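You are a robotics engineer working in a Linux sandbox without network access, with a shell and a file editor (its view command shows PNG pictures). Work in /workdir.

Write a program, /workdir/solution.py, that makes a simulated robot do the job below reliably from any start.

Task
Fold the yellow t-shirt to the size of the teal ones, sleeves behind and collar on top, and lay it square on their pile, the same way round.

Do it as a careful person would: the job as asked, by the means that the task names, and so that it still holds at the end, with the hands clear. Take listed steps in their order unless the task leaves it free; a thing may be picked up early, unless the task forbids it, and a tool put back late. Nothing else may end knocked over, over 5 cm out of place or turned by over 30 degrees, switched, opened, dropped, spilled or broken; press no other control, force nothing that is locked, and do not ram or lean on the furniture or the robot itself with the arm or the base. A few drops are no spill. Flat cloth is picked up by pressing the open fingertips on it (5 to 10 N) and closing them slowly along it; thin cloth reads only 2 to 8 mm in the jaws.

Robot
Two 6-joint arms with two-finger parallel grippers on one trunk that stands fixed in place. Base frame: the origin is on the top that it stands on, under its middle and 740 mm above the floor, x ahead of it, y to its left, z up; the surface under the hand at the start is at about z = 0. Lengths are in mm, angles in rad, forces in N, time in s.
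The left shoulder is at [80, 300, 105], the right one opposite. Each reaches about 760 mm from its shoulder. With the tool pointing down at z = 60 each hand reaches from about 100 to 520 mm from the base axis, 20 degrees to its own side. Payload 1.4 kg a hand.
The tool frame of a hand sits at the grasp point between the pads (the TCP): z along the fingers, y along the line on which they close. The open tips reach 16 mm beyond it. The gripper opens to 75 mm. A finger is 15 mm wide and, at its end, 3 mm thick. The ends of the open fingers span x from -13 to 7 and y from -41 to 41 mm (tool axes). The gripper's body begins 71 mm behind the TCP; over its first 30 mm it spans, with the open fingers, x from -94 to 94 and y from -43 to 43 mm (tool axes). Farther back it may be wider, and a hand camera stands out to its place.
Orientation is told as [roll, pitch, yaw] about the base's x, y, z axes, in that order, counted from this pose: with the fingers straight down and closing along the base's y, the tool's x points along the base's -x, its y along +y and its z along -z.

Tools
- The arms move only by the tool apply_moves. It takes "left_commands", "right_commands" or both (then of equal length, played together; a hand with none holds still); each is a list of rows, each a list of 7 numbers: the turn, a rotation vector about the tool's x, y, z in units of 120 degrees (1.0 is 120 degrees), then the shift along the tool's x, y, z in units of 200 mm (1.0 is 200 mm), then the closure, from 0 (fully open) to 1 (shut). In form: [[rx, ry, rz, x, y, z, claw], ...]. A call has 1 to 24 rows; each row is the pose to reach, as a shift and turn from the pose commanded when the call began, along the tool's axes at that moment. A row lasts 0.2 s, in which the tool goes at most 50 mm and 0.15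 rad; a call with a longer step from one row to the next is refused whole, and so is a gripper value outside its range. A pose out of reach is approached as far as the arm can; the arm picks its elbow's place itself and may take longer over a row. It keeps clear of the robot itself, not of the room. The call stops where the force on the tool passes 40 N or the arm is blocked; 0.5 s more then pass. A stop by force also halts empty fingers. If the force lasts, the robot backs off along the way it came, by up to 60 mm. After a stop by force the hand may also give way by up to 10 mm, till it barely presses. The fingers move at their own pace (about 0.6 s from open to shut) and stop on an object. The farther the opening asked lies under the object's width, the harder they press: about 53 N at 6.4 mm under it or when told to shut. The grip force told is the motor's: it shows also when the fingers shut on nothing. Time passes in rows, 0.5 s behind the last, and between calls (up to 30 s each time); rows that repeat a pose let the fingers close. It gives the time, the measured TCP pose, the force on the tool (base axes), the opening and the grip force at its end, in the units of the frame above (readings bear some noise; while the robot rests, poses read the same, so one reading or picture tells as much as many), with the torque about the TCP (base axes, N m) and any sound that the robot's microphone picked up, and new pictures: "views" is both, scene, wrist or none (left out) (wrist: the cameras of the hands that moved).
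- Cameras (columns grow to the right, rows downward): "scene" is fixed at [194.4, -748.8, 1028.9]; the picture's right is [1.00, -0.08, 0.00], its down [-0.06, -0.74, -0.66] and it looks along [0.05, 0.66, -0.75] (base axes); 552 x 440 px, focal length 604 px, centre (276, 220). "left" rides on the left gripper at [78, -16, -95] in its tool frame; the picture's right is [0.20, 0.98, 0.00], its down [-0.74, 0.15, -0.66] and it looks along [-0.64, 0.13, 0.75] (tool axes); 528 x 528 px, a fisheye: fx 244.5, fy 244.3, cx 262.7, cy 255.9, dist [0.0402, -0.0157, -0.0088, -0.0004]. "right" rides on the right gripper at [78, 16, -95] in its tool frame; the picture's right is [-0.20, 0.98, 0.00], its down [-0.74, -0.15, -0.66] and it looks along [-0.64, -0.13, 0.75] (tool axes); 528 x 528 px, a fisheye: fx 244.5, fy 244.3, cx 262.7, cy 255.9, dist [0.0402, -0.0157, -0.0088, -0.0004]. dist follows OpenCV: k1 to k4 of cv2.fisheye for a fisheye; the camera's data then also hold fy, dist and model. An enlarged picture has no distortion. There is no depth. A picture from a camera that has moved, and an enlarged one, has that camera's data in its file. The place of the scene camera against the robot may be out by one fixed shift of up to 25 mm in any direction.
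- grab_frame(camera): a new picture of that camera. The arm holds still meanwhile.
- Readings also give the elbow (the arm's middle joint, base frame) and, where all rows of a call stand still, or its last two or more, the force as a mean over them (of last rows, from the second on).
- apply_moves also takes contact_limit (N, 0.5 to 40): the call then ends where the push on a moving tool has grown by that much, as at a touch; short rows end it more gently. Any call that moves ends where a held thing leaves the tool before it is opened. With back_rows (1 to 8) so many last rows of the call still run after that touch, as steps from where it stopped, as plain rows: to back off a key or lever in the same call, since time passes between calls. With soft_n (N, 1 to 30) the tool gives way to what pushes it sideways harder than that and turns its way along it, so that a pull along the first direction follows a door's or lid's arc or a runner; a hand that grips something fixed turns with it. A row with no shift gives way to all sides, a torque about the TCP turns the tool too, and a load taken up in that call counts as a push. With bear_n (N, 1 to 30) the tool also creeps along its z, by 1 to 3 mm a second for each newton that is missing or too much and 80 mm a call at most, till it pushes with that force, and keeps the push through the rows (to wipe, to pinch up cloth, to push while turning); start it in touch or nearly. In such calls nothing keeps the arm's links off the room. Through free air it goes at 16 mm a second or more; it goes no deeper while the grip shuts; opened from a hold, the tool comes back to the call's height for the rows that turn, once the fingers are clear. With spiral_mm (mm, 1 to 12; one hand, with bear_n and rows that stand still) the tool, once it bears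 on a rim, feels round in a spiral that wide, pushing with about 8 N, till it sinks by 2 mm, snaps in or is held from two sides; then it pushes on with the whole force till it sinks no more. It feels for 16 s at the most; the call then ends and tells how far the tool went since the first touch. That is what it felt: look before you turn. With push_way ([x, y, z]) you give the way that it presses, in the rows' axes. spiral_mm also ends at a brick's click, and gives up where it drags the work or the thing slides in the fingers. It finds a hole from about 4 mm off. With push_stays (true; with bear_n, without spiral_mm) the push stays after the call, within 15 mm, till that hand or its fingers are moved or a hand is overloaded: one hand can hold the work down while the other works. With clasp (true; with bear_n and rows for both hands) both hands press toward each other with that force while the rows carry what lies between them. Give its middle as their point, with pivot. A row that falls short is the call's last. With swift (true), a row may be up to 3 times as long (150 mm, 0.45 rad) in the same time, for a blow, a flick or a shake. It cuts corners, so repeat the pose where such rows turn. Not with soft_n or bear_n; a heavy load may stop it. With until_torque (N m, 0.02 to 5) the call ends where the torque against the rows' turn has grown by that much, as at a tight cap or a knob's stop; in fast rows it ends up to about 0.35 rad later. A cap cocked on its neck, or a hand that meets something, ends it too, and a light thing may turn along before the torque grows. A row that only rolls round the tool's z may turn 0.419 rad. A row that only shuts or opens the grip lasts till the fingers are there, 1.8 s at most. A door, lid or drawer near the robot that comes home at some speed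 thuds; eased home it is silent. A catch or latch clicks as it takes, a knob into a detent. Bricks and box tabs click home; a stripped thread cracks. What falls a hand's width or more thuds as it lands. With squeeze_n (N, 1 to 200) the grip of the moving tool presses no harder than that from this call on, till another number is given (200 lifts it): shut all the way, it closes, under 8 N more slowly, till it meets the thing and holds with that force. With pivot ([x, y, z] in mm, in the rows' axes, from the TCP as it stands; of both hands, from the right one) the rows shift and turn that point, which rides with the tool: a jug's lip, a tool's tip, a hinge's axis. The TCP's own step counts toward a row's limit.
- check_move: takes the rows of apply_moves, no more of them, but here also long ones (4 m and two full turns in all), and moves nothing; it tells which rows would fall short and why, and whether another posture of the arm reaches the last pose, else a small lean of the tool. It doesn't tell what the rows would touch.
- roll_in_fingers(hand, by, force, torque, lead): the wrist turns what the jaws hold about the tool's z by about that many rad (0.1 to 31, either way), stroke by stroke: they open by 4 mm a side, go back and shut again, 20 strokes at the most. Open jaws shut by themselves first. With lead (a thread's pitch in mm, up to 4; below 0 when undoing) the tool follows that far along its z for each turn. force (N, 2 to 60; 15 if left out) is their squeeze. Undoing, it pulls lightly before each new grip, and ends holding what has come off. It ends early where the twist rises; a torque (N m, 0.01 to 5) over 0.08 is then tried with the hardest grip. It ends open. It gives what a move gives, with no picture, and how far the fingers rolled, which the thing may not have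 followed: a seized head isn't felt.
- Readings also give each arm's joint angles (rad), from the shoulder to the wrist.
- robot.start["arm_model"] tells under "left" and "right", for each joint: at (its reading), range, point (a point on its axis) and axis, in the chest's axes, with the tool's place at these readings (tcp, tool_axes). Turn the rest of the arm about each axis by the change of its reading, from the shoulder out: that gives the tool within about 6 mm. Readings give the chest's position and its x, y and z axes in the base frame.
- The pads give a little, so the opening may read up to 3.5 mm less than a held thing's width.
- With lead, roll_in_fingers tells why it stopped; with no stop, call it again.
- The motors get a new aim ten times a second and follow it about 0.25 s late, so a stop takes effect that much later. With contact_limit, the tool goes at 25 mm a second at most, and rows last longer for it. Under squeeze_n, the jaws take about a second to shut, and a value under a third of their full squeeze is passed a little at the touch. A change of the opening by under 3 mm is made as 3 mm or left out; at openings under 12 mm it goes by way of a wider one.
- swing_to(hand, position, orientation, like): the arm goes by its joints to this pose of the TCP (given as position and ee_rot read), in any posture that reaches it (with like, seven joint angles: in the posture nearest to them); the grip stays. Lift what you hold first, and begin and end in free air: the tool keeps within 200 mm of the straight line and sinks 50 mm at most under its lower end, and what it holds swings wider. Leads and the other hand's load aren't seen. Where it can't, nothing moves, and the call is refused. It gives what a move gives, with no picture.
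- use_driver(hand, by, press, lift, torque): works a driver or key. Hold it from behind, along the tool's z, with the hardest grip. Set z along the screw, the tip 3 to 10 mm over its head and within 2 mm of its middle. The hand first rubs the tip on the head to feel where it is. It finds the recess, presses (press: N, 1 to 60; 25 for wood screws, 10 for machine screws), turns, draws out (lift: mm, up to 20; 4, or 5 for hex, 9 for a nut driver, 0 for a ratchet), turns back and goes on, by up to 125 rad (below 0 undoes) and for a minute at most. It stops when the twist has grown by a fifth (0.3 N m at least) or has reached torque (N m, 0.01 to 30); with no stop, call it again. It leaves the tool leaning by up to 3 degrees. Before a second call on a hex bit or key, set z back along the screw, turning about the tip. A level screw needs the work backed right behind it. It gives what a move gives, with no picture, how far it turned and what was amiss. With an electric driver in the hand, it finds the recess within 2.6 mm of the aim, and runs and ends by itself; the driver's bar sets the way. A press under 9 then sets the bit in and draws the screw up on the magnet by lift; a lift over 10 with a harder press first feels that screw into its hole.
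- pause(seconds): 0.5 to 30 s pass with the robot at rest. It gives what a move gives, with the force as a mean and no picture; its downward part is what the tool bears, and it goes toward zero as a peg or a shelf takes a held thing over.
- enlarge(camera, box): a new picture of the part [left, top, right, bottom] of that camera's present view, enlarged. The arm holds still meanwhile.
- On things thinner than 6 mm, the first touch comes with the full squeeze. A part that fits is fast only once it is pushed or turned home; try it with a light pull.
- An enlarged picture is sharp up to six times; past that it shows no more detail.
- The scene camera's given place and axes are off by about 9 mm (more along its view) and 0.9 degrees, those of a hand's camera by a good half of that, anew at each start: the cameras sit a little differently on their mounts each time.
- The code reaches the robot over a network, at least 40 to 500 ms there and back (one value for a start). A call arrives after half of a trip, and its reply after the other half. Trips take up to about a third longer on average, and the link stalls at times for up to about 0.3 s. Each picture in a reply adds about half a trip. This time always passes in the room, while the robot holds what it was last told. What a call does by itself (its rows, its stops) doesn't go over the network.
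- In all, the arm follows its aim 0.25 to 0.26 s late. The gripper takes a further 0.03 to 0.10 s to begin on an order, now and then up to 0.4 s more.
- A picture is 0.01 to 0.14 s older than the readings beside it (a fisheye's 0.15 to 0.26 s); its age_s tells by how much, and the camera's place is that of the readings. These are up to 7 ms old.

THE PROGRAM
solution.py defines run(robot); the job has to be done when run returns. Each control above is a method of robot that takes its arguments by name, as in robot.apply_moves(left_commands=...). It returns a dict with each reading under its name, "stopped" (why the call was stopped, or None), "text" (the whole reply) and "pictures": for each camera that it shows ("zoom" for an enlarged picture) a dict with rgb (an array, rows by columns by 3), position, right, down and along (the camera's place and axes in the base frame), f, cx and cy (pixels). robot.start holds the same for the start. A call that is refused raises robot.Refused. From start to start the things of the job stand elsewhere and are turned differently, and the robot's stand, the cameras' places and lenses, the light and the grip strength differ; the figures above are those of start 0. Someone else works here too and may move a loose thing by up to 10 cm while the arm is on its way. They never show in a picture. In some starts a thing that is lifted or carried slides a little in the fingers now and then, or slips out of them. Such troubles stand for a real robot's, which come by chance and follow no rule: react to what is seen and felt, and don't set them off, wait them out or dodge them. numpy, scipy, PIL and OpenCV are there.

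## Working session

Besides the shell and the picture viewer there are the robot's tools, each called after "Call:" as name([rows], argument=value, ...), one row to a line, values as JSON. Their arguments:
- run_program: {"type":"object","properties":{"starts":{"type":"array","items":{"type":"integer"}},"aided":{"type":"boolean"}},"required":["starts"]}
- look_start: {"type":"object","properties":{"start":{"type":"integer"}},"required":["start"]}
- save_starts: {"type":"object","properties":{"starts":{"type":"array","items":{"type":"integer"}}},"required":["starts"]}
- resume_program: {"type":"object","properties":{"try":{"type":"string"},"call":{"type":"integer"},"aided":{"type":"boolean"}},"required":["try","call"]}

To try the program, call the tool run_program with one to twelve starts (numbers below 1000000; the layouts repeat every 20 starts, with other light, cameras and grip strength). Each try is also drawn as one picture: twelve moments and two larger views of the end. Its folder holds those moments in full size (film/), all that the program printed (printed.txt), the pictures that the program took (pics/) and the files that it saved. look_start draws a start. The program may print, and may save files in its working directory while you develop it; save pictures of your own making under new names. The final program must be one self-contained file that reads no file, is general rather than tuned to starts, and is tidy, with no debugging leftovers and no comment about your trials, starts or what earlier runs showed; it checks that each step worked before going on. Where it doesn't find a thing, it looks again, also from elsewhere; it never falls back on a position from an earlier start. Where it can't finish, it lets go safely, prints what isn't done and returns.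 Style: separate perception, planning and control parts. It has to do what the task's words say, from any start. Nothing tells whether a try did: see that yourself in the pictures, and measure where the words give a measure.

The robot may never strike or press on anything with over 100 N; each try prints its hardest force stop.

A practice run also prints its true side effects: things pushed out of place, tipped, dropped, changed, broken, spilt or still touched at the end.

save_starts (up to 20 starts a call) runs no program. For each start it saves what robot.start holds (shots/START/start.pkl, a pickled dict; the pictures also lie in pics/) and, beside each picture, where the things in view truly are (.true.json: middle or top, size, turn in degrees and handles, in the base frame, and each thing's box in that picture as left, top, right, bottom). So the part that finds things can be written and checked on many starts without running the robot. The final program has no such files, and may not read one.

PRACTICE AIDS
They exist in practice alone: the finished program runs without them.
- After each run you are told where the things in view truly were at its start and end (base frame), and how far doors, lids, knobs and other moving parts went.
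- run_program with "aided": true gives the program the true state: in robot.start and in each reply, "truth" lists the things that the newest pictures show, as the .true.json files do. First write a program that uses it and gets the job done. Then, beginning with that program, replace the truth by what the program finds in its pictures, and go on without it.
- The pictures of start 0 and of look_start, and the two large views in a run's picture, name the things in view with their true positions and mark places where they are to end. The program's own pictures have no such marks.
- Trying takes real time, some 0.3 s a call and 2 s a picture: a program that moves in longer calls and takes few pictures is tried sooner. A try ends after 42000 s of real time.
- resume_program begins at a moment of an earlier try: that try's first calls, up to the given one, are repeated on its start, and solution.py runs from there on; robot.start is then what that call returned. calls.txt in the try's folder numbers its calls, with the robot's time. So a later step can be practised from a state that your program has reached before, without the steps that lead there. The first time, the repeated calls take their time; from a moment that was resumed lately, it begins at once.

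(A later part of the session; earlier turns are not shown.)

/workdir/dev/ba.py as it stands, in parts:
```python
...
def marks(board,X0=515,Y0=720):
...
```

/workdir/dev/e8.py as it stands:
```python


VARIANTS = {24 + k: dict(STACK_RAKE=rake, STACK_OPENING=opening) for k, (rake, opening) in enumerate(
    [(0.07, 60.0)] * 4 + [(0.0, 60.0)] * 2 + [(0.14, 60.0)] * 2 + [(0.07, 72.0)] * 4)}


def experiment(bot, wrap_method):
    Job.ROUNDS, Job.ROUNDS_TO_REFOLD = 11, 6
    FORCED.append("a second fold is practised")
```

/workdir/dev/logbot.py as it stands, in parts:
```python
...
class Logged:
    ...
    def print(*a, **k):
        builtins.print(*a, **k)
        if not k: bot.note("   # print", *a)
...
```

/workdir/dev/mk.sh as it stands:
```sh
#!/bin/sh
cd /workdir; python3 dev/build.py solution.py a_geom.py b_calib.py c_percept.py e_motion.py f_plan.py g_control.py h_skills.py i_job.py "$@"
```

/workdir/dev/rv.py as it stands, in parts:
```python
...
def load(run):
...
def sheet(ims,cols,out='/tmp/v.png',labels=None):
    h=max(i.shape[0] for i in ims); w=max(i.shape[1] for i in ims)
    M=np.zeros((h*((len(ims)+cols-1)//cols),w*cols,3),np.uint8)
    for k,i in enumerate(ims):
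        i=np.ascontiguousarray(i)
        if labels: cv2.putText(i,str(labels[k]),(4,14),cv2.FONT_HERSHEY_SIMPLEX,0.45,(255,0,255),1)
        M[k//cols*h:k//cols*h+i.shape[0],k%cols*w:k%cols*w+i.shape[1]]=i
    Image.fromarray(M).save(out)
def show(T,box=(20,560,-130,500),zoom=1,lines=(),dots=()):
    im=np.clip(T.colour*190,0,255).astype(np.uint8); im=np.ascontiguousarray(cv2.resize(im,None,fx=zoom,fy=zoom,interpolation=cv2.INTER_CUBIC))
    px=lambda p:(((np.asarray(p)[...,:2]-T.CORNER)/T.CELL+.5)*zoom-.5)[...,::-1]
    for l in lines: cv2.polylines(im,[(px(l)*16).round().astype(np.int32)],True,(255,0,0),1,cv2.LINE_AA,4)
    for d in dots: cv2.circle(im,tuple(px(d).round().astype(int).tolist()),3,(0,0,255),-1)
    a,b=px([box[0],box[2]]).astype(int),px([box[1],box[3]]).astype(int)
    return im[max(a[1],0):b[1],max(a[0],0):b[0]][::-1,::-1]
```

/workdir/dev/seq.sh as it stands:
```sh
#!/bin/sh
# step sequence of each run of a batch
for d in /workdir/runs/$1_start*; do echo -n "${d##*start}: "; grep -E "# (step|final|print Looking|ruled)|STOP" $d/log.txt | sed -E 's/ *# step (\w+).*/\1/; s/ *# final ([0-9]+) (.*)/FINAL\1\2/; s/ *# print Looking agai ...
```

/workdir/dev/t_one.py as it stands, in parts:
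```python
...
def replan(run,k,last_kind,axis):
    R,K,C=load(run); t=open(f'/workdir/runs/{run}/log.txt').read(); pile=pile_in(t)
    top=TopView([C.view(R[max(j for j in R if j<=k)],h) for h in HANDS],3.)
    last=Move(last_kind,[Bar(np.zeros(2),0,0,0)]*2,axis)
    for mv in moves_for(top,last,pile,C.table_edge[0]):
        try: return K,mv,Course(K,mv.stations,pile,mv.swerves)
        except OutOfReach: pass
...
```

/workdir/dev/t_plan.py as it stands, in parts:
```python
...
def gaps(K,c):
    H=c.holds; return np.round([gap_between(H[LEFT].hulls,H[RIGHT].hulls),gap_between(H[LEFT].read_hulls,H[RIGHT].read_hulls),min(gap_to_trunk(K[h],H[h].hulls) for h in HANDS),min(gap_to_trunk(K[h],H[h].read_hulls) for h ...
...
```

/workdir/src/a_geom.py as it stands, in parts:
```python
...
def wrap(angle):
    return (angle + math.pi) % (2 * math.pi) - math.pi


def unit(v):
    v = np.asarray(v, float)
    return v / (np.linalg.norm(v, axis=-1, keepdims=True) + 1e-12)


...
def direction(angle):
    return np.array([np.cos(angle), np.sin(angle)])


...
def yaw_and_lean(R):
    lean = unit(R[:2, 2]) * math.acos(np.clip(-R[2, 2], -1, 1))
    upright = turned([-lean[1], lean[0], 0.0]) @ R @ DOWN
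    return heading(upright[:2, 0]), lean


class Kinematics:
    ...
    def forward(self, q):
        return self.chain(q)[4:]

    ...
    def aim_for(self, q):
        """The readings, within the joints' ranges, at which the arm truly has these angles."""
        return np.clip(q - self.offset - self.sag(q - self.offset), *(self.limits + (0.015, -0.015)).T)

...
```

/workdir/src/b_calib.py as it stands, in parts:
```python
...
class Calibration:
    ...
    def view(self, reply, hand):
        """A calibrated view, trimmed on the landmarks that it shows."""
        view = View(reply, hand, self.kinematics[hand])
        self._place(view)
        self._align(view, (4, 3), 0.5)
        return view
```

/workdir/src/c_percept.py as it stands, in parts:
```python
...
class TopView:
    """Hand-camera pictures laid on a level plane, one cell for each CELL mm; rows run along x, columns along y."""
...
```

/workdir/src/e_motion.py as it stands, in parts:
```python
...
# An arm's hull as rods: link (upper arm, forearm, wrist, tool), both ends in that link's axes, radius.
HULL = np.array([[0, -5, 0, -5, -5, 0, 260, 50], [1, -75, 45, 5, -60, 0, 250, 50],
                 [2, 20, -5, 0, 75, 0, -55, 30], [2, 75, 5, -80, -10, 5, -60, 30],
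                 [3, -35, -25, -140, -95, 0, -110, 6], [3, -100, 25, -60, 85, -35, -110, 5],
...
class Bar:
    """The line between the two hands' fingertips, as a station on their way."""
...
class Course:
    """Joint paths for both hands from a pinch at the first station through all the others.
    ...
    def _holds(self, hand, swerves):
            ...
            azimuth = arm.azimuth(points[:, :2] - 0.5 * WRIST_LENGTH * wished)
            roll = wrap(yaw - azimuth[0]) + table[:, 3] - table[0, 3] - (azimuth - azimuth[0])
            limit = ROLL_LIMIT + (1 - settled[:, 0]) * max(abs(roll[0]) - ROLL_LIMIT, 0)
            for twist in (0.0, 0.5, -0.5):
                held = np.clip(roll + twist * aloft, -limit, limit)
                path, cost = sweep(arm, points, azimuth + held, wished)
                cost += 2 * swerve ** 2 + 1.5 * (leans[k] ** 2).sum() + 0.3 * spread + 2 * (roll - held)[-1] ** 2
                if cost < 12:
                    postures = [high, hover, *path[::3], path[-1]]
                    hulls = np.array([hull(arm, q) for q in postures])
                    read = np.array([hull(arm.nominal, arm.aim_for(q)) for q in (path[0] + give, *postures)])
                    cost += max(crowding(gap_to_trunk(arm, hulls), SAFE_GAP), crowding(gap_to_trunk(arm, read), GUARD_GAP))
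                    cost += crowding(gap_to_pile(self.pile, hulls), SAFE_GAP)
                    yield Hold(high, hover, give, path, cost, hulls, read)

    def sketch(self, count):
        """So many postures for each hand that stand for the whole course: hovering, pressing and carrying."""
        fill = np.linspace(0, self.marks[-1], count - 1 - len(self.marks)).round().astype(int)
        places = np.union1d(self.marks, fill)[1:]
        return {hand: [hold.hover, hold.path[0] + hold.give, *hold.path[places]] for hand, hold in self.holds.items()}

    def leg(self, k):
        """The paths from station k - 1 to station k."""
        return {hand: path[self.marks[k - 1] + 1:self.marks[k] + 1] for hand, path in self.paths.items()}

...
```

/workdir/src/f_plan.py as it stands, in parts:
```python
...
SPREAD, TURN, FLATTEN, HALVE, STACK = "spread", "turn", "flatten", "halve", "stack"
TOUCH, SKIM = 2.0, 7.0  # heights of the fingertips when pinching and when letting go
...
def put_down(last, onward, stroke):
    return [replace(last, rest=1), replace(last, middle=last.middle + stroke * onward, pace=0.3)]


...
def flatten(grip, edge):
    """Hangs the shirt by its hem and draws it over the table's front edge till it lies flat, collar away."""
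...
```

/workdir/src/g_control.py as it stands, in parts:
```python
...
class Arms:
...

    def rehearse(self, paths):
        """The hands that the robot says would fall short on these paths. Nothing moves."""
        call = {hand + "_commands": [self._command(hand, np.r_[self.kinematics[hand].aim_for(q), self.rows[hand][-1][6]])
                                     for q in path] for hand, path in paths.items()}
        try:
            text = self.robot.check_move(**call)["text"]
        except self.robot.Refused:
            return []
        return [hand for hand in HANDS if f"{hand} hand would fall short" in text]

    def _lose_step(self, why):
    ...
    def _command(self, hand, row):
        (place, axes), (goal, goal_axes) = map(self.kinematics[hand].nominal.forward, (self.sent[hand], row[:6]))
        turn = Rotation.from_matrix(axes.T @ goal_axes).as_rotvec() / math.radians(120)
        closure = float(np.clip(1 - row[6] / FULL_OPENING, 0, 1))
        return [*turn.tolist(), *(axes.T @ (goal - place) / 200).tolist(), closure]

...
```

```bash
cd /workdir; dev/mk.sh dev/logbot.py dev/e8.py; cd dev; cat rv.py; time python3 t_one.py | cut -c1-220; ./seq.sh 011
```

```text
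"""helpers to load a run's views"""
import pickle,glob,sys,os
exec(''.join(open('/workdir/src/'+f).read() for f in('a_geom.py','b_calib.py','c_percept.py','e_motion.py','f_plan.py')))
from PIL import Image, ImageDraw
np.set_printoptions(precision=2,suppress=True,linewidth=220)
def load(run):
    d='/workdir/runs/'+run
    R={int(f[-7:-4]):pickle.load(open(f,'rb')) for f in sorted(glob.glob(d+'/r???.pkl'))}
    st=R[0]; K={h:Kinematics(st['arm_model'][h],np.array(st['chest position'])) for h in HANDS}
    C=Calibration(K)
    for f in ('/cal2.pkl','/calibration.pkl'):
        if os.path.exists(d+f):
            e,edge=pickle.load(open(d+f,'rb'))
            if len(e[LEFT])==17: C._adopt(e); C.table_edge=edge; break
    return R,K,C
def ortho(v,x0=20,x1=560,y0=-130,y1=500,res=1.5,z=0):
    X,Y=np.meshgrid(np.arange(x1,x0,-res),np.arange(y1,y0,-res),indexing='ij')
    uv=v.project(np.dstack([X,Y,0*X+z])).astype(np.float32)
    return cv2.remap(v.rgb,uv[...,0],uv[...,1],cv2.INTER_CUBIC)
def overviews(R):
    return [k for k,r in R.items() if 'left_joint angles' in r and 'left' in r['pictures'] and 'right' in r['pictures'] and r['right_position'][2]>440 and r['left_position'][2]>490 and abs(r['left_joint angles'][0]+.25)<.1 and r['right_joint angles'][0]>.7]
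def sheet(ims,cols,out='/tmp/v.png',labels=None):
    h=max(i.shape[0] for i in ims); w=max(i.shape[1] for i in ims)
    M=np.zeros((h*((len(ims)+cols-1)//cols),w*cols,3),np.uint8)
    for k,i in enumerate(ims):
        i=np.ascontiguousarray(i)
        if labels: cv2.putText(i,str(labels[k]),(4,14),cv2.FONT_HERSHEY_SIMPLEX,0.45,(255,0,255),1)
        M[k//cols*h:k//cols*h+i.shape[0],k%cols*w:k%cols*w+i.shape[1]]=i
    Image.fromarray(M).save(out)
def show(T,box=(20,560,-130,500),zoom=1,lines=(),dots=()):
    im=np.clip(T.colour*190,0,255).astype(np.uint8); im=np.ascontiguousarray(cv2.resize(im,None,fx=zoom,fy=zoom,interpolation=cv2.INTER_CUBIC))
    px=lambda p:(((np.asarray(p)[...,:2]-T.CORNER)/T.CELL+.5)*zoom-.5)[...,::-1]
    for l in lines: cv2.polylines(im,[(px(l)*16).round().astype(np.int32)],True,(255,0,0),1,cv2.LINE_AA,4)
    for d in dots: cv2.circle(im,tuple(px(d).round().astype(int).tolist()),3,(0,0,255),-1)
    a,b=px([box[0],box[2]]).astype(int),px([box[1],box[3]]).astype(int)
    return im[max(a[1],0):b[1],max(a[0],0):b[0]][::-1,::-1]
flatten [ 0  2 14 28 35 46 57 67 73 75]
33 [ 0.6   0.38  0.66  0.81  1.4  -1.19] [505.  -8. 449.] [0.93 0.91]
35 [ 0.57  0.45  0.63  0.76  1.4  -1.24] [535.  -8. 440.] [0.97 0.9 ]
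37 [ 0.57  0.44  0.71  0.8   1.38 -1.28] [535.  -8. 405.] [0.88 0.84]
39 [ 0.56  0.49  0.66  0.91  1.37 -1.31] [535.  -8. 371.] [0.78 0.78]
41 [ 0.56  0.52  0.67  0.97  1.36 -1.32] [535.  -8. 336.] [0.7  0.73]
43 [ 0.56  0.53  0.75  0.97  1.35 -1.33] [535.  -8. 302.] [0.63 0.68]
45 [ 0.56  0.63  0.64  1.1   1.34 -1.34] [535.  -8. 267.] [0.53 0.62]
47 [ 0.57  0.69  0.57  1.22  1.34 -1.33] [520.  -5. 239.] [0.43 0.56]
49 [ 0.61  0.7   0.59  1.31  1.34 -1.28] [490.  -0. 217.] [0.32 0.51]
51 [ 0.66  0.71  0.6   1.39  1.35 -1.23] [461.   4. 195.] [0.23 0.45]
53 [ 0.71  0.68  0.7   1.4   1.36 -1.17] [431.   9. 174.] [0.15 0.39]
55 [ 0.76  0.64  0.84  1.37  1.38 -1.11] [401.  14. 152.] [0.09 0.34]
57 [ 0.82  0.59  1.    1.31  1.4  -1.03] [372.  20. 130.] [0.06 0.29]
59 [ 0.9   0.51  1.19  1.18  1.42 -0.93] [340.  29. 114.] [0.07 0.29]
011_start35 flatten L [1.12 0.15 1.91 0.93 1.81 1.  ] R [ 0.72  0.95  0.75  1.42  1.64 -2.02]
    0 40 rods 2.4 1.2 at [216. -41. 354.] [ 317. -102.  373.] | read 33 rods 2.4 1.2 at [228. -38. 354.] [ 317. -104.  375.]
    0.25 43 rods 3.0 0.4 at [224. -45. 307.] [ 216. -166.  286.] | read 36 rods 2.4 1.2 at [229. -41. 332.] [326. -96. 362.]
    0.5 36 rods 3.0 0.4 at [224. -46. 284.] [ 222. -161.  279.] | read 39 rods 3.0 0.4 at [235. -43. 284.] [ 218. -161.  282.]
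    0.75 33 rods 3.0 0.4 at [224. -45. 262.] [ 227. -157.  271.] | read 35 rods 3.0 0.4 at [234. -42. 262.] [ 224. -156.  274.]
    1 33 rods 2.4 0.4 at [216. -41. 264.] [ 232. -153.  262.] | read 33 rods 2.4 0.4 at [227. -39. 264.] [ 229. -152.  265.]
011_start29 flatten L [1.17 0.13 1.92 1.03 1.85 1.34] R [ 0.75  0.92  0.84  1.33  1.74 -1.97]
    1 34 rods 2.4 0.4 at [211. -41. 258.] [ 224. -153.  269.] | read 30 rods 2.4 0.4 at [208. -41. 266.] [ 220. -150.  272.]
011_start34 flatten L [1.16 0.14 1.91 1.03 1.85 1.34] R [ 0.77  0.86  0.91  1.33  1.7  -1.97]
    1 37 rods 2.4 0.4 at [209. -43. 258.] [ 224. -157.  279.] | read 32 rods 2.4 0.4 at [207. -44. 262.] [ 213. -154.  281.]
011_start25 flatten L [1.14 0.13 1.92 1.01 1.85 1.31] R [ 0.75  0.96  0.74  1.4   1.69 -1.97]
    1 37 rods 2.4 0.4 at [210. -36. 258.] [ 226. -151.  261.] | read 28 rods 2.4 0.4 at [214. -37. 258.] [ 224. -144.  264.]
011_start33 flatten L [1.15 0.1  1.96 0.94 1.82 1.03] R [ 0.75  1.02  0.63  1.45  1.69 -2.  ]
    1 33 rods 3.0 0.4 at [219. -33. 239.] [ 235. -145.  248.] | read 22 rods 3.0 0.4 at [216. -38. 244.] [ 231. -138.  251.]
011_start24 flatten L [1.01 0.26 1.8  1.1  1.55 1.24] R [0.62 1.05 0.52 1.26 1.71 0.42]
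    1 50 rods 2.4 1.2 at [275. -35. 247.] [ 365. -105.  308.] | read 43 rods 2.4 0.4 at [272. -40. 255.] [ 257. -161.  242.]
011_start26 flatten L [1.03 0.26 1.77 1.11 1.81 1.56] R [ 0.77  0.95  0.76  1.36  1.74 -2.01]
    1 30 rods 2.4 0.4 at [231. -37. 254.] [ 215. -146.  263.] | read 23 rods 2.3 1.2 at [256. -27. 258.] [339. -58. 311.]
24: sp tu fl ha XX ST !(a hand fell short of its aim) FINAL62[] 

25: sp fl ha sp sp fl STOP59(stopped in row 11 (right hand): the force on the t) !(a hand fell short of its aim) tu X fl tu XX !(a hand fell short of its aim) XX fl 

26: sp fl ha ST FINAL47[] sp sp tu fl !(the shirt has been moved) fl ha sp 

27: sp !(the shirt has been moved) sp fl ha X ST FINAL55['a part of it sticks out'] sp !(the right hand caught no clo) FINAL61['its collar is out of place'] 

28: sp fl ha ST FINAL47[] sp sp sp sp fl tu fl 

29: sp fl ha X ST FINAL49[] sp sp tu X fl ha sp sp 

30: sp fl ha sp sp fl ha XX sp tu sp tu 

31: sp fl ha XX sp fl sp fl ha sp fl sp 

32: sp fl ha XX sp sp fl ha XX sp fl sp sp 

33: sp tu X fl ha ST FINAL60[] sp XX sp STOP80(stopped in row 4 (left hand): the held thing left ) !(stopped in row 4 (left hand)) sp sp fl sp 

34: sp fl ha X ST FINAL49['a part of it sticks out'] sp sp tu X fl ha ST FINAL100[] 

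35: sp tu fl !(a hand fell short of its aim) fl !(a hand fell short of its aim) fl ha sp fl sp fl ha 

real	0m16.839s
user	0m17.108s
sys	0m0.417s
```

```bash
cd /workdir; cat > /tmp/ed.py <<'E'
def sub(f,a,b):
    p='/workdir/src/'+f; t=open(p).read(); assert t.count(a)==1,(t.count(a),a); open(p,'w').write(t.replace(a,b))
def between(f,a,b,new):
    p='/workdir/src/'+f; t=open(p).read(); i=t.index(a); j=t.index(b,i) if b else len(t); open(p,'w').write(t[:i]+new+t[j:])
E
cp -r src src_old6
python3 - <<'E'
exec(open('/tmp/ed.py').read())
sub('e_motion.py','''[1, -75, 45, 5, -60, 0, 250, 50],
''','''[1, -75, 45, 5, -60, 0, 250, 50], [1, 0, 0, 0, -40, 0, 80, 78],
''')
sub('e_motion.py','postures = [high, hover, *path[::3], path[-1]]','postures = [high, (high + hover) / 2, hover, *path[::3], path[-1]]')
between('e_motion.py','    def sketch(self, count):','    def leg(self','''    def sketch(self, count):
        """So many postures for each hand that stand for the whole course: coming down, pressing and carrying."""
        fill = np.linspace(0, self.marks[-1], count - 2 - len(self.marks)).round().astype(int)
        places = np.union1d(self.marks, fill)[1:]
        return {hand: [(hold.high + hold.hover) / 2, hold.hover, hold.path[0] + hold.give, *hold.path[places]]
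                for hand, hold in self.holds.items()}

''')
between('g_control.py','    def rehearse(self','        try:\n            text','''    def rehearse(self, paths):
        """The hands that the robot says would fall short on these paths. Nothing moves."""
        call = {}
        for hand, path in paths.items():
            opening = self.rows[hand][-1][6]
            rows = np.array([self._command(hand, np.r_[self.kinematics[hand].aim_for(q), opening]) for q in path])
            for before, turn in zip(rows[:, :3], rows[1:, :3]):  # a turn past a half goes on the same way round
                turn[:] = min(turn, turn - 3 * unit(turn), key=lambda choice: math.dist(choice, before))
            call[hand + "_commands"] = rows.tolist()
''')
E
cd dev; python3 t_one.py | tail -18| cut -c1-220; python3 t_plan.py 011 24 25 26 33 35 | cut -c1-200
```

```text
011_start35 flatten L [ 1.26 -0.04  2.18  0.62  2.02  0.82] R [ 0.72  0.95  0.75  1.42  1.64 -2.02]
    0 34 rods 4.0 2.3 at [161. -21. 335.] [ 254. -128.  331.] | read 29 rods 4.0 2.4 at [172. -19. 336.] [ 269. -116.  343.]
    0.25 31 rods 4.0 2.2 at [162. -24. 312.] [ 246. -136.  310.] | read 26 rods 4.0 2.3 at [173. -22. 314.] [ 262. -123.  321.]
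    0.5 31 rods 4.0 2.2 at [163. -26. 290.] [ 253. -130.  300.] | read 26 rods 4.0 2.2 at [173. -23. 291.] [ 253. -130.  300.]
    0.75 33 rods 4.0 2.1 at [162. -25. 267.] [ 243. -139.  281.] | read 28 rods 4.0 2.2 at [173. -23. 268.] [ 259. -125.  290.]
    1 38 rods 4.0 2.1 at [161. -22. 245.] [ 249. -135.  272.] | read 33 rods 4.0 2.1 at [171. -20. 246.] [ 249. -134.  272.]
011_start29 flatten L [1.29 0.21 1.85 1.19 2.05 1.8 ] R [0.62 1.04 0.56 1.3  1.7  0.48]
    1 21 rods 3.4 2.0 at [171. -67. 239.] [ 258. -162.  246.] | read 20 rods 3.4 2.0 at [168. -67. 245.] [ 259. -158.  245.]
011_start34 flatten L [1.28 0.23 1.83 1.19 2.05 1.8 ] R [0.64 1.01 0.58 1.34 1.68 0.48]
    1 23 rods 3.4 2.0 at [170. -70. 239.] [ 263. -161.  249.] | read 16 rods 3.4 2.0 at [167. -70. 242.] [ 255. -157.  248.]
011_start25 flatten L [ 1.28 -0.1   2.23  0.62  2.02  0.82] R [ 0.75  0.96  0.74  1.4   1.69 -1.97]
    1 45 rods 4.0 2.1 at [154. -10. 245.] [ 242. -133.  270.] | read 36 rods 4.0 2.1 at [159. -12. 247.] [ 244. -126.  270.]
011_start33 flatten L [ 1.29 -0.09  2.21  0.65  2.04  0.86] R [ 0.75  1.02  0.63  1.45  1.69 -2.  ]
    1 39 rods 4.0 2.1 at [157. -13. 244.] [ 251. -126.  257.] | read 34 rods 4.0 2.1 at [153. -17. 250.] [ 250. -120.  258.]
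011_start24 flatten L [1.33 0.19 1.89 1.06 2.1  1.56] R [0.62 1.05 0.52 1.26 1.71 0.42]
    1 24 rods 4.0 2.0 at [158. -67. 219.] [ 248. -161.  242.] | read 30 rods 4.0 2.0 at [154. -72. 230.] [ 262. -158.  240.]
011_start26 flatten L [0.89 0.23 1.83 1.08 1.56 1.71] R [0.65 0.99 0.64 1.21 1.72 0.45]
    1 16 rods 3.4 2.4 at [272.   2. 248.] [ 306. -109.  290.] | read 13 rods 3.4 2.4 at [303.   4. 237.] [ 315. -105.  288.]
24 None > spread fails 0 cost 2.4 t 4.0 [37. 35. 38. 38.] [360. 263.] [179. 152.] swerve [0.3 0.3]
25 None > spread fails 0 cost 2.5 t 3.6 [33. 27. 38. 36.] [363. 267.] [182. 160.] swerve [0.6 0.3]
26 None > spread fails 0 cost 2.8 t 5.2 [38. 23. 38. 42.] [363. 265.] [183. 159.] swerve [0.6 0.3]
33 None > spread fails 0 cost 3.2 t 3.6 [39. 34. 50. 46.] [360. 262.] [179. 152.] swerve [0.3 0.6]
35 None > spread fails 0 cost 2.3 t 4.1 [32. 33. 38. 35.] [360. 262.] [179. 152.] swerve [0.3 0.3]
```

```bash
cd /workdir/dev; cat > t_turn.py <<'E'
from t_one import *
from multiprocessing import Pool
K,mv,c=replan('011_start35',20,SPREAD,direction(math.pi)); pile=c.pile; g0=mv.stations[0]; edge=510.
K2,mv2,c2=replan('011_start35',29,TURN,direction(-.15+math.pi/2)); print(mv.kind,g0,mv.stations[-2],mv2.stations[0],pile)
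off=mv2.stations[0].middle-mv.stations[-2].middle; dh=wrap(mv2.stations[0].heading-mv.stations[-2].heading-math.pi)
def f(a):
    x,y,h=a; m=turn(g0); st=m.stations; span=g0.span
    st[-3]=Bar((335,y+95),120,h+.3,span,.8); st[-2:]=put_down(Bar(np.array([x,y*1.]),SKIM,h,span,.7),direction(h-math.pi/2),20.)
    out=[]
    for s,sw in((st,m.swerves),(flatten(Bar(np.array([x,y])+off,TOUCH,h+math.pi+dh,mv2.stations[0].span),edge).stations,m.swerves)):
        try: c=Course(K,s,pile,sw); out.append(f'{c.cost:.1f} {gaps(K,c)} lean {[round(float(np.linalg.norm(yaw_and_lean(K[k].forward(c.paths[k][0])[1])[1])),2) for k in HANDS]} sw {[round(float(wrap(2*(yaw_and_lean(K[k].forward(c.paths[k][0])[1])[0]-s[0].heading))/2),1) for k in HANDS]}')
        except OutOfReach: out.append('no')
    return a,out
with Pool(2) as P:
    for a,o in P.imap(f,list(itertools.product((305,332),(25,60,95),(-.35,-.15,.05)))): print(a,*o,sep=' | ')
E
grep -E "# (overview|step)" ../runs/011_start35/log.txt | head -8 | cut -c1-150; time python3 t_turn.py
```

```text
   # overview 14 area 27861 print 0.00
   # step spread cost 0.3 gap 39/34 l [360. 262.] swerve 0.30 r [179. 152.] swerve 0.00
   # overview 22 area 105111 print 0.89
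   # step turn cost 1.1 gap 37/38 l [474. 312.] swerve 0.00 r [451.  32.] swerve -0.30
   # overview 29 area 95815 print 0.21
   # step flatten cost 2.0 gap 33/33 l [198.  22.] swerve 0.00 r [480.  -6.] swerve -0.30
   # overview 36 area 95719 print 0.19
   # step flatten cost 1.9 gap 34/34 l [197.  23.] swerve 0.00 r [480.  -6.] swerve -0.30
spread Bar(middle=array([274.77, 209.33]), z=2.0, heading=np.float64(0.5459385345575667), span=220.09264689435926, pace=0.8, rest=0, tilts=(0.0, 0.0)) Bar(middle=array([175., 200.]), z=12, heading=1.45, span=450.0, pace=0.7, rest=1, tilts=(0.0, 0.0)) Bar(middle=array([339.15,   8.01]), z=2.0, heading=np.float64(3.0424379626104425), span=283.8674715461445, pace=0.8, rest=0, tilts=(0.0, 0.0)) Oblong(foot=array([ 410.77, -199.89]), axis=array([-1.  ,  0.07]), length=209.58762471887917, width=168.37900985525422)
(305, 25, -0.35) | 7.6 [21. 18. 47. 45.] lean [0.49, 0.15] sw [0.6, -0.9] | 1.4 [60. 52. 38. 42.] lean [0.5, 0.0] sw [0.3, -0.3]
(305, 25, -0.15) | 6.2 [24. 26. 56. 57.] lean [0.49, 0.15] sw [0.6, -0.9] | 1.0 [60. 52. 38. 42.] lean [0.35, 0.0] sw [-0.0, -0.3]
(305, 25, 0.05) | 3.9 [ 29.  25. 109. 110.] lean [0.49, 0.0] sw [0.6, -0.9] | 1.2 [67. 62. 38. 42.] lean [0.35, 0.0] sw [0.3, -0.3]
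(305, 60, -0.35) | no | 1.2 [60. 52. 37. 42.] lean [0.35, 0.0] sw [0.3, -0.3]
(305, 60, -0.15) | 8.5 [17. 15. 58. 57.] lean [0.49, 0.15] sw [0.6, -0.9] | 0.9 [60. 52. 37. 42.] lean [0.25, 0.0] sw [0.0, -0.3]
(305, 60, 0.05) | 4.3 [ 30.  26. 109. 110.] lean [0.49, 0.0] sw [0.6, -0.9] | 1.2 [67. 62. 37. 42.] lean [0.25, 0.0] sw [0.3, -0.3]
(305, 95, -0.35) | no | 1.1 [60. 52. 38. 43.] lean [0.3, 0.0] sw [0.3, -0.3]
(305, 95, -0.15) | no | 0.8 [60. 52. 38. 43.] lean [0.15, 0.0] sw [0.0, -0.3]
(305, 95, 0.05) | 6.2 [21. 19. 63. 62.] lean [0.49, 0.15] sw [0.6, -0.9] | 1.1 [67. 62. 38. 43.] lean [0.2, 0.0] sw [0.3, -0.3]
(332, 25, -0.35) | 11.5 [10.  7. 77. 75.] lean [0.49, 0.5] sw [0.6, -0.6] | 1.7 [60. 52. 38. 42.] lean [0.7, 0.0] sw [0.3, -0.3]
(332, 25, -0.15) | 6.4 [21. 19. 81. 79.] lean [0.49, 0.15] sw [0.6, -0.9] | 1.3 [60. 52. 38. 42.] lean [0.6, 0.0] sw [0.0, -0.3]
(332, 25, 0.05) | 3.9 [ 29.  25. 109. 110.] lean [0.49, 0.0] sw [0.6, -0.9] | 1.4 [67. 62. 38. 42.] lean [0.45, 0.0] sw [0.3, -0.3]
(332, 60, -0.35) | no | 1.5 [60. 52. 37. 42.] lean [0.6, 0.0] sw [0.3, -0.3]
(332, 60, -0.15) | 8.4 [17. 15. 80. 81.] lean [0.49, 0.15] sw [0.6, -0.9] | 1.2 [60. 52. 37. 42.] lean [0.5, 0.0] sw [-0.0, -0.3]
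(332, 60, 0.05) | 4.4 [ 30.  27. 109. 110.] lean [0.35, 0.0] sw [0.9, -0.9] | 1.2 [67. 62. 37. 42.] lean [0.35, 0.0] sw [0.3, -0.3]
(332, 95, -0.35) | no | 1.4 [60. 52. 38. 43.] lean [0.55, 0.0] sw [0.3, -0.3]
(332, 95, -0.15) | no | 1.0 [60. 52. 38. 43.] lean [0.4, 0.0] sw [0.0, -0.3]
(332, 95, 0.05) | 6.1 [21. 19. 81. 82.] lean [0.49, 0.15] sw [0.6, -0.9] | 1.0 [60. 52. 38. 43.] lean [0.35, 0.0] sw [0.0, -0.3]
real	1m6.700s
user	1m59.942s
sys	0m0.312s
```

```bash
cd /workdir/dev; sed -i "s/'011_start35',20,/'011_start35',22,/; s/off=mv2.stations\[0\].middle-mv.stations\[-2\].middle;/off=np.array([7.,-17]);/; s/(305,332),(25,60,95),(-.35,-.15,.05)/(315,335),(25,60,95),(-.15,.05,.25)/; s/; print(mv.kind,g0.*//" t_turn.py; time python3 t_turn.py
```

```text
(315, 25, -0.15) | 1.5 [42. 50. 27. 25.] lean [0.0, 0.5] sw [-0.0, -0.6] | 7.1 [42. 37. 10. 16.] lean [0.6, 0.05] sw [-0.2, -0.3]
(315, 25, 0.05) | 0.8 [38. 42. 52. 55.] lean [0.0, 0.3] sw [-0.0, -0.3] | no
(315, 25, 0.25) | 0.7 [34. 36. 48. 45.] lean [0.3, 0.35] sw [0.0, 0.0] | no
(315, 60, -0.15) | 2.0 [43. 48. 37. 36.] lean [0.4, 0.5] sw [0.0, -0.6] | 3.9 [43. 38. 35. 38.] lean [0.6, 0.15] sw [-0.2, -0.3]
(315, 60, 0.05) | 1.1 [36. 38. 70. 70.] lean [0.3, 0.3] sw [0.0, -0.3] | no
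(315, 60, 0.25) | 0.9 [41. 43. 28. 30.] lean [0.0, 0.35] sw [-0.0, 0.0] | 6.1 [32. 32. 64. 63.] lean [0.65, 0.47] sw [0.9, 0.3]
(315, 95, -0.15) | 5.8 [20. 26. 51. 51.] lean [0.4, 0.5] sw [0.0, -0.6] | 4.3 [34. 33. 62. 63.] lean [0.0, 0.45] sw [0.6, 0.2]
(315, 95, 0.05) | 1.5 [34. 41. 45. 44.] lean [0.0, 0.5] sw [-0.0, -0.6] | 8.8 [33. 28. 19. 24.] lean [0.6, 0.57] sw [-0.3, -0.0]
(315, 95, 0.25) | 1.0 [40. 41. 70. 70.] lean [0.0, 0.3] sw [-0.0, -0.3] | no
(335, 25, -0.15) | 1.5 [38. 48. 51. 48.] lean [0.0, 0.5] sw [-0.0, -0.6] | 5.4 [26. 22. 26. 32.] lean [0.6, 0.15] sw [-0.2, -0.3]
(335, 25, 0.05) | 1.0 [36. 40. 70. 70.] lean [0.0, 0.3] sw [-0.0, -0.3] | no
(335, 25, 0.25) | 0.8 [48. 50. 68. 65.] lean [0.4, 0.35] sw [0.0, 0.0] | no
(335, 60, -0.15) | 2.6 [30. 33. 59. 58.] lean [0.4, 0.5] sw [0.0, -0.6] | 5.2 [31. 28. 26. 26.] lean [0.55, 0.4] sw [0.3, 0.2]
(335, 60, 0.05) | 1.2 [35. 38. 70. 70.] lean [0.3, 0.3] sw [0.0, -0.3] | 9.6 [23. 18. 18. 19.] lean [0.6, 0.47] sw [-0.3, 0.2]
(335, 60, 0.25) | 0.9 [41. 43. 47. 48.] lean [0.0, 0.35] sw [-0.0, 0.0] | no
(335, 95, -0.15) | no | 4.5 [32. 29. 62. 63.] lean [0.0, 0.52] sw [0.6, 0.2]
(335, 95, 0.05) | 1.5 [34. 41. 62. 61.] lean [0.0, 0.5] sw [-0.0, -0.6] | 7.1 [31. 26. 32. 35.] lean [0.6, 0.57] sw [-0.3, 0.3]
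(335, 95, 0.25) | 1.0 [40. 41. 70. 70.] lean [0.0, 0.3] sw [-0.0, -0.3] | no
real	0m40.166s
user	1m13.530s
sys	0m0.294s
```

```bash
cd /workdir/dev; python3 - <<'E'
t=open('t_turn.py').read()
t=t.replace("x,y,h=a;","x,y,h,tl=a;").replace("120,h+.3,span,.8)","120,h+.3,span,.8,0,(0,tl))").replace("SKIM,h,span,.7)","SKIM,h,span,.7,0,(0,tl))")
t=t.replace("(315,335),(25,60,95),(-.15,.05,.25)","(315,330),(30,55,80),(-.3,-.45),(-.3,-.6)")
open('t_turn.py','w').write(t)
E
time python3 t_turn.py
```

```text
(315, 30, -0.3, -0.3) | 1.9 [36. 46. 24. 22.] lean [0.0, 0.5] sw [-0.0, -0.6] | 2.7 [42. 45. 47. 50.] lean [0.0, 0.35] sw [0.6, -0.9]
(315, 30, -0.3, -0.6) | 0.6 [40. 42. 29. 30.] lean [0.3, 0.35] sw [0.0, 0.0] | 2.7 [42. 45. 47. 50.] lean [0.0, 0.35] sw [0.6, -0.9]
(315, 30, -0.45, -0.3) | 5.5 [23. 25. 41. 40.] lean [0.55, 0.5] sw [0.3, -0.6] | 1.5 [42. 47. 38. 42.] lean [0.0, 0.0] sw [0.6, -0.3]
(315, 30, -0.45, -0.6) | 0.9 [38. 45. 32. 34.] lean [0.4, 0.35] sw [0.0, 0.0] | 1.5 [42. 47. 38. 42.] lean [0.0, 0.0] sw [0.6, -0.3]
(315, 55, -0.3, -0.3) | 2.2 [40. 43. 33. 31.] lean [0.4, 0.5] sw [0.0, -0.6] | 2.4 [49. 52. 47. 50.] lean [0.0, 0.5] sw [0.3, -0.9]
(315, 55, -0.3, -0.6) | 0.5 [39. 44. 30. 31.] lean [0.0, 0.3] sw [-0.0, -0.3] | 2.4 [49. 52. 47. 50.] lean [0.0, 0.5] sw [0.3, -0.9]
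(315, 55, -0.45, -0.3) | no | 1.2 [33. 32. 31. 21.] lean [0.0, 0.05] sw [0.3, 0.0]
(315, 55, -0.45, -0.6) | 1.5 [35. 41. 49. 48.] lean [0.4, 0.35] sw [0.0, 0.0] | 1.2 [33. 32. 31. 21.] lean [0.0, 0.05] sw [0.3, 0.0]
(315, 80, -0.3, -0.3) | 4.1 [28. 33. 43. 43.] lean [0.55, 0.5] sw [0.3, -0.6] | 2.6 [32. 27. 32. 37.] lean [0.55, 0.25] sw [0.3, -0.3]
(315, 80, -0.3, -0.6) | 0.8 [40. 46. 46. 48.] lean [0.3, 0.3] sw [0.0, -0.3] | 2.6 [32. 27. 32. 37.] lean [0.55, 0.25] sw [0.3, -0.3]
(315, 80, -0.45, -0.3) | no | 1.4 [31. 31. 31. 21.] lean [0.0, 0.05] sw [0.3, -0.0]
(315, 80, -0.45, -0.6) | 3.5 [31. 28. 21. 19.] lean [0.4, 0.5] sw [0.0, -0.6] | 1.4 [31. 31. 31. 21.] lean [0.0, 0.05] sw [0.3, -0.0]
(330, 30, -0.3, -0.3) | 1.7 [36. 45. 38. 35.] lean [0.0, 0.5] sw [-0.0, -0.6] | 2.6 [33. 29. 23. 20.] lean [0.55, 0.05] sw [0.3, -0.3]
(330, 30, -0.3, -0.6) | 0.5 [47. 53. 38. 37.] lean [0.0, 0.3] sw [-0.0, -0.3] | 2.6 [33. 29. 23. 20.] lean [0.55, 0.05] sw [0.3, -0.3]
(330, 30, -0.45, -0.3) | 6.1 [21. 23. 53. 52.] lean [0.55, 0.5] sw [0.3, -0.6] | 1.5 [38. 43. 37. 42.] lean [0.0, 0.0] sw [0.6, -0.3]
(330, 30, -0.45, -0.6) | 0.9 [38. 42. 45. 47.] lean [0.4, 0.35] sw [0.0, 0.0] | 1.5 [38. 43. 37. 42.] lean [0.0, 0.0] sw [0.6, -0.3]
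(330, 55, -0.3, -0.3) | 2.1 [38. 39. 44. 42.] lean [0.4, 0.5] sw [0.0, -0.6] | 3.0 [45. 40. 38. 42.] lean [0.6, 0.2] sw [0.0, -0.3]
(330, 55, -0.3, -0.6) | 0.5 [39. 44. 45. 46.] lean [0.0, 0.3] sw [-0.0, -0.3] | 3.0 [45. 40. 38. 42.] lean [0.6, 0.2] sw [0.0, -0.3]
(330, 55, -0.45, -0.3) | no | 1.6 [45. 41. 31. 21.] lean [0.3, 0.1] sw [-0.0, 0.0]
(330, 55, -0.45, -0.6) | 2.2 [29. 35. 61. 61.] lean [0.4, 0.35] sw [0.0, 0.0] | 1.6 [45. 41. 31. 21.] lean [0.3, 0.1] sw [-0.0, 0.0]
(330, 80, -0.3, -0.3) | 5.1 [24. 27. 55. 54.] lean [0.55, 0.5] sw [0.3, -0.6] | 3.2 [35. 30. 33. 37.] lean [0.6, 0.35] sw [-0.0, -0.3]
(330, 80, -0.3, -0.6) | 0.8 [39. 44. 58. 60.] lean [0.3, 0.3] sw [0.0, -0.3] | 3.2 [35. 30. 33. 37.] lean [0.6, 0.35] sw [-0.0, -0.3]
(330, 80, -0.45, -0.3) | no | 1.6 [45. 41. 31. 21.] lean [0.3, 0.1] sw [-0.0, -0.0]
(330, 80, -0.45, -0.6) | 3.3 [32. 32. 31. 29.] lean [0.4, 0.5] sw [0.0, -0.6] | 1.6 [45. 41. 31. 21.] lean [0.3, 0.1] sw [-0.0, -0.0]
real	0m49.431s
user	1m33.110s
sys	0m0.274s
```

```bash
cd /workdir/dev; cat > t_after.py <<'E'
# overviews after a given kind of move: python3 t_after.py run kind [starts]
from rv import *
import re
ims=[];L=[]
for d in sorted(glob.glob(f'/workdir/runs/{sys.argv[1]}_start*'),key=lambda d:int(d.split('start')[-1])):
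    r=d.split('/')[-1]; n=r.split('start')[-1]
    if sys.argv[3:] and n not in sys.argv[3:]: continue
    t=open(d+'/log.txt').read(); ks=[]; last=None
    for m in re.finditer(r'# (step|overview|print Looking) (\w+)',t):
        if m.group(1)=='overview':
            if last==sys.argv[2]: ks.append(int(m.group(2)))
            last=None
        else: last=m.group(2)
    if not ks: continue
    R,K,C=load(r)
    for k in ks[:int(os.environ.get('N',9))]:
        T=TopView([C.view(R[max(j for j in R if j<=k)],h) for h in HANDS],3.); im=show(T,(60,570,-170,530)); z=float(os.environ.get('Z',.7))
        ims.append(cv2.resize(np.ascontiguousarray(im),None,fx=z,fy=z,interpolation=cv2.INTER_AREA)); L.append(f'{n}:{k}')
sheet(ims,int(os.environ.get('C',4)),labels=L)
E
python3 t_after.py 011 turn
```

```text
(no output)
```

View /tmp/v.png

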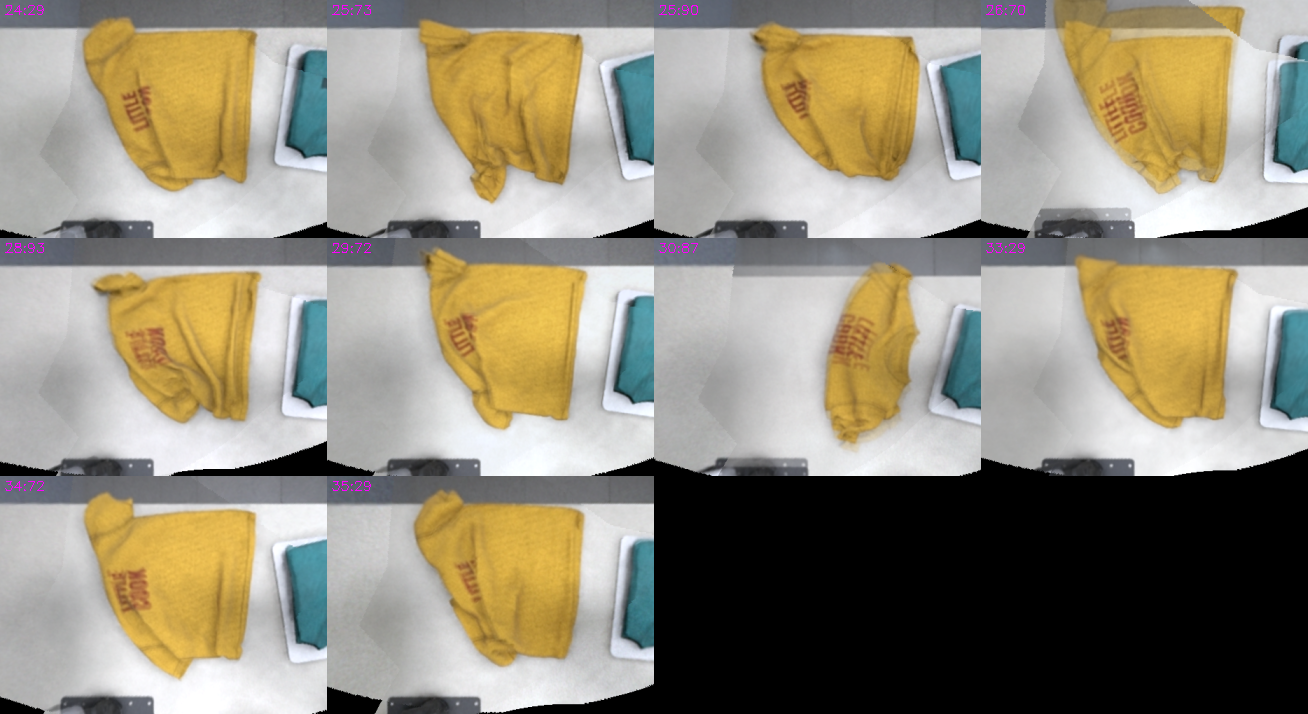

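```bash
cd /workdir; grep -E "^(6[6-9]|7[0-4]) |# at" runs/011_start26/log.txt | awk '/^66 /{p=1} /^74 /{p=0} p' | cut -c1-260; python3 - <<'E'
import pickle
for k in (69,70):
    try: r=pickle.load(open(f'/workdir/runs/011_start26/r{k:03d}.pkl','rb'))
    except Exception as e: print(k,e); continue
    print(k,{c:p.get('age_s') for c,p in r['pictures'].items()},r['left_joint angles'],r['right_joint angles'])
E
echo; grep -B12 "print Looking again, as the shirt has been" runs/011_start27/log.txt | cut -c1-230
```

```text
66 apply_moves rows 4 t=218.8 real 5/3571 | l [436.1, 326.0, 69.5] F[1.4, 0.3, 1.2] w36.1 g0.0 | r [432.4, 51.9, 61.6] F[-2.4, -1.3, -0.3] w36.3 g0.2   
   # at l tip [445. 336.  49.] err [-0. -3.  2.] w 36.1 r tip [433.  55.  51.] err [1. 1. 4.] w 36.3
67 apply_moves rows 16 t=223.1 real 75/3647 | l [433.9, 328.2, 21.5] F[0.1, 0.5, 6.8] w2.6 g21.6 | r [429.8, 53.4, 18.8] F[1.9, 1.4, 9.3] w2.2 g58.8   
   # at l tip [443. 338.   0.] err [ 6. -3. 16.] w 2.6 r tip [431.  56.   8.] err [10. 14. 33.] w 2.2
68 apply_moves rows 19 t=227.6 real 98/3745 | l [459.1, 318.4, 420.7] F[-2.0, 0.9, -1.8] w2.6 g20.1 | r [236.6, 136.6, 449.4] F[1.3, 1.4, 0.9] w2.0 g59.2   
   # at l tip [457. 320. 446.] err [-1. -1. -4.] w 2.6 r tip [235. 149. 444.] err [ 4.  1. -6.] w 2.0
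69 apply_moves rows 18 t=231.9 real 103/3848 | l [472.4, 27.1, 17.9] F[-0.5, 0.0, 1.9] w2.6 g20.5 | r [190.8, 44.2, 21.9] F[1.0, 4.0, 1.1] w2.0 g58.7   
   # at l tip [468.   8.  11.] err [-5.  4.  4.] w 2.6 r tip [190.  47.   6.] err [-0.  1. -1.] w 2.0
70 apply_moves rows 19 t=236.5 real 52/3900 | l [362.0, 264.3, 520.9] F[-2.4, -2.9, -10.1] w0.0 g45.3 | r [297.5, 70.9, 470.8] F[1.0, 0.8, 1.1] w0.0 g45.2   
   # at l tip [354. 268. 550.] err [1. 0. 5.] w 0.0 r tip [298.  84. 465.] err [ 1. -0. -0.] w 0.0
71 apply_moves rows 22 t=244.3 real 18/3920 | l [206.1, 59.1, 151.2] F[1.3, 0.9, 0.0] w36.1 g0.1 | r [476.3, 11.4, 149.9] F[-6.3, -5.0, -3.0] w36.1 g0.0   
   # at l tip [196.  28. 138.] err [ 1. -1.  1.] w 36.1 r tip [477.  12. 138.] err [-0.  4.  1.] w 36.1
72 check_move rows 21 t=None real 1/3922   every row is in reach
73 apply_moves rows 4 t=245.9 real 5/3927 | l [204.3, 58.6, 69.9] F[0.6, 0.1, 1.2] w36.1 g0.1 | r [477.3, 8.1, 64.4] F[-2.2, -3.6, 0.0] w36.1 g0.0   the left forearm leant on something, up to 7 N
   # at l tip [195.  28.  49.] err [-1. -0.  2.] w 36.1 r tip [478.   8.  54.] err [ 1. -0.  7.] w 36.1
69 [Errno 2] No such file or directory: '/workdir/runs/011_start26/r069.pkl'
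70 {'right': 0.172, 'left': 0.23} [-0.241, -0.094, 0.0, 0.73, 1.405, 1.14, 1.943] [0.866, 0.209, 0.0, 0.654, 1.197, 1.457, 1.925]

13 apply_moves rows 9 t=33.8 real 11/101 | l [362.2, 264.9, 516.8] F[1.1, 1.2, 1.2] w0.0 g41.6 | r [352.5, -214.8, 517.2] F[-0.1, 1.5, -1.8] w0.0 g41.9   
   # at l tip [374. 263. 515.] err [1. 1. 0.] w 0.0 r tip [ 362. -210.  516.] err [ 1. -1. -0.] w 0.0
   # pile Oblong(foot=array([ 422.5 , -201.77]), axis=array([-1.  ,  0.07]), length=np.float64(212.57486128056772), width=np.float64(169.61800762066952))
14 apply_moves rows 6 t=35.9 real 7/107 | l [362.0, 265.0, 515.8] F[0.6, 1.3, 1.6] w0.0 g42.2 | r [292.1, 70.0, 476.9] F[-1.0, -0.7, -2.4] w0.0 g42.0   
   # at l tip [375. 263. 513.] err [ 1.  1. -1.] w 0.0 r tip [291.  87. 472.] err [-4. -1.  5.] w 0.0
   # overview 14 area 26884 print 0.00
15 apply_moves rows 6 t=41.3 real 12/123 | l [359.0, 268.5, 156.7] F[1.4, -0.2, 2.6] w36.0 g0.0 | r [182.5, 153.2, 156.7] F[-4.3, -13.8, -7.8] w36.4 g0.0   
   # at l tip [365. 267. 142.] err [ 2. -0.  4.] w 36.0 r tip [181. 160. 139.] err [-2.  0.  2.] w 36.4
16 check_move rows 21 t=None real 1/125   every row is in reach
   # step spread cost 0.9 gap 37/44 l [363. 267.] swerve 0.60 r [183. 160.] swerve 0.00
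17 apply_moves rows 4 t=42.9 real 5/130 | l [359.1, 268.0, 67.5] F[0.7, 0.9, 1.7] w36.0 g0.0 | r [181.7, 155.5, 66.0] F[1.0, 3.0, 1.9] w36.4 g0.0   
   # at l tip [366. 266.  52.] err [ 3. -1.  5.] w 36.0 r tip [182. 160.  47.] err [-1.  0.  0.] w 36.4
   # print Looking again, as the shirt has been moved
```

```bash
cd /workdir/dev; cat > t_set.py <<'E'
from rv import *
R,K,C=load('011_start26')
ks=[k for k in R if 'left' in R[k]['pictures'] and 'right' in R[k]['pictures'] and R[k]['left_position'][2]>490 and R[k]['right_position'][1]>0 and k>13]
for k in ks: print(k,np.array(R[k]['left_joint angles']).round(3).tolist(),R[k]['left_contact_force'],R[k]['left_moment'],R[k]['pictures']['left']['age_s'])
ims=[R[k]['pictures'][h]['rgb'][::2,::2] for h in HANDS for k in (ks[ks.index(70)-1],70,ks[ks.index(70)+1])]
sheet(ims,3)
E
python3 t_set.py
```

```text
14 [-0.251, -0.065, 0.0, 0.686, 1.457, 1.119, 1.939] [-0.8, 0.8, 1.5] [0.0, 0.05, -0.01] 0.215
22 [-0.267, -0.077, 0.0, 0.705, 1.44, 1.114, 1.925] [-0.6, 0.2, -3.8] [0.05, -0.06, 0.05] 0.236
29 [-0.241, -0.082, 0.0, 0.721, 1.428, 1.136, 1.941] [0.0, 0.4, -2.3] [0.07, -0.09, 0.04] 0.236
37 [-0.255, -0.084, 0.0, 0.724, 1.429, 1.121, 1.936] [0.9, 1.3, 2.6] [0.02, 0.02, -0.02] 0.227
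55 [-0.258, -0.068, 0.0, 0.684, 1.454, 1.119, 1.929] [-0.4, 0.3, -2.2] [0.01, -0.03, 0.02] 0.219
63 [-0.267, -0.058, 0.0, 0.665, 1.459, 1.114, 1.927] [-0.8, -0.7, -3.1] [0.07, -0.05, 0.01] 0.23
70 [-0.241, -0.094, 0.0, 0.73, 1.405, 1.14, 1.943] [-2.4, -2.9, -10.1] [0.11, -0.17, -0.02] 0.23
75 [-0.25, -0.059, 0.0, 0.677, 1.456, 1.129, 1.944] [0.8, -2.5, -1.0] [-0.03, -0.01, 0.11] 0.217
83 [-0.25, -0.079, 0.0, 0.712, 1.433, 1.126, 1.936] [-1.2, -0.6, -2.5] [0.07, -0.02, 0.01] 0.226
92 [-0.244, -0.072, 0.0, 0.693, 1.452, 1.126, 1.937] [0.5, -1.3, 1.4] [0.02, 0.0, 0.02] 0.21
```

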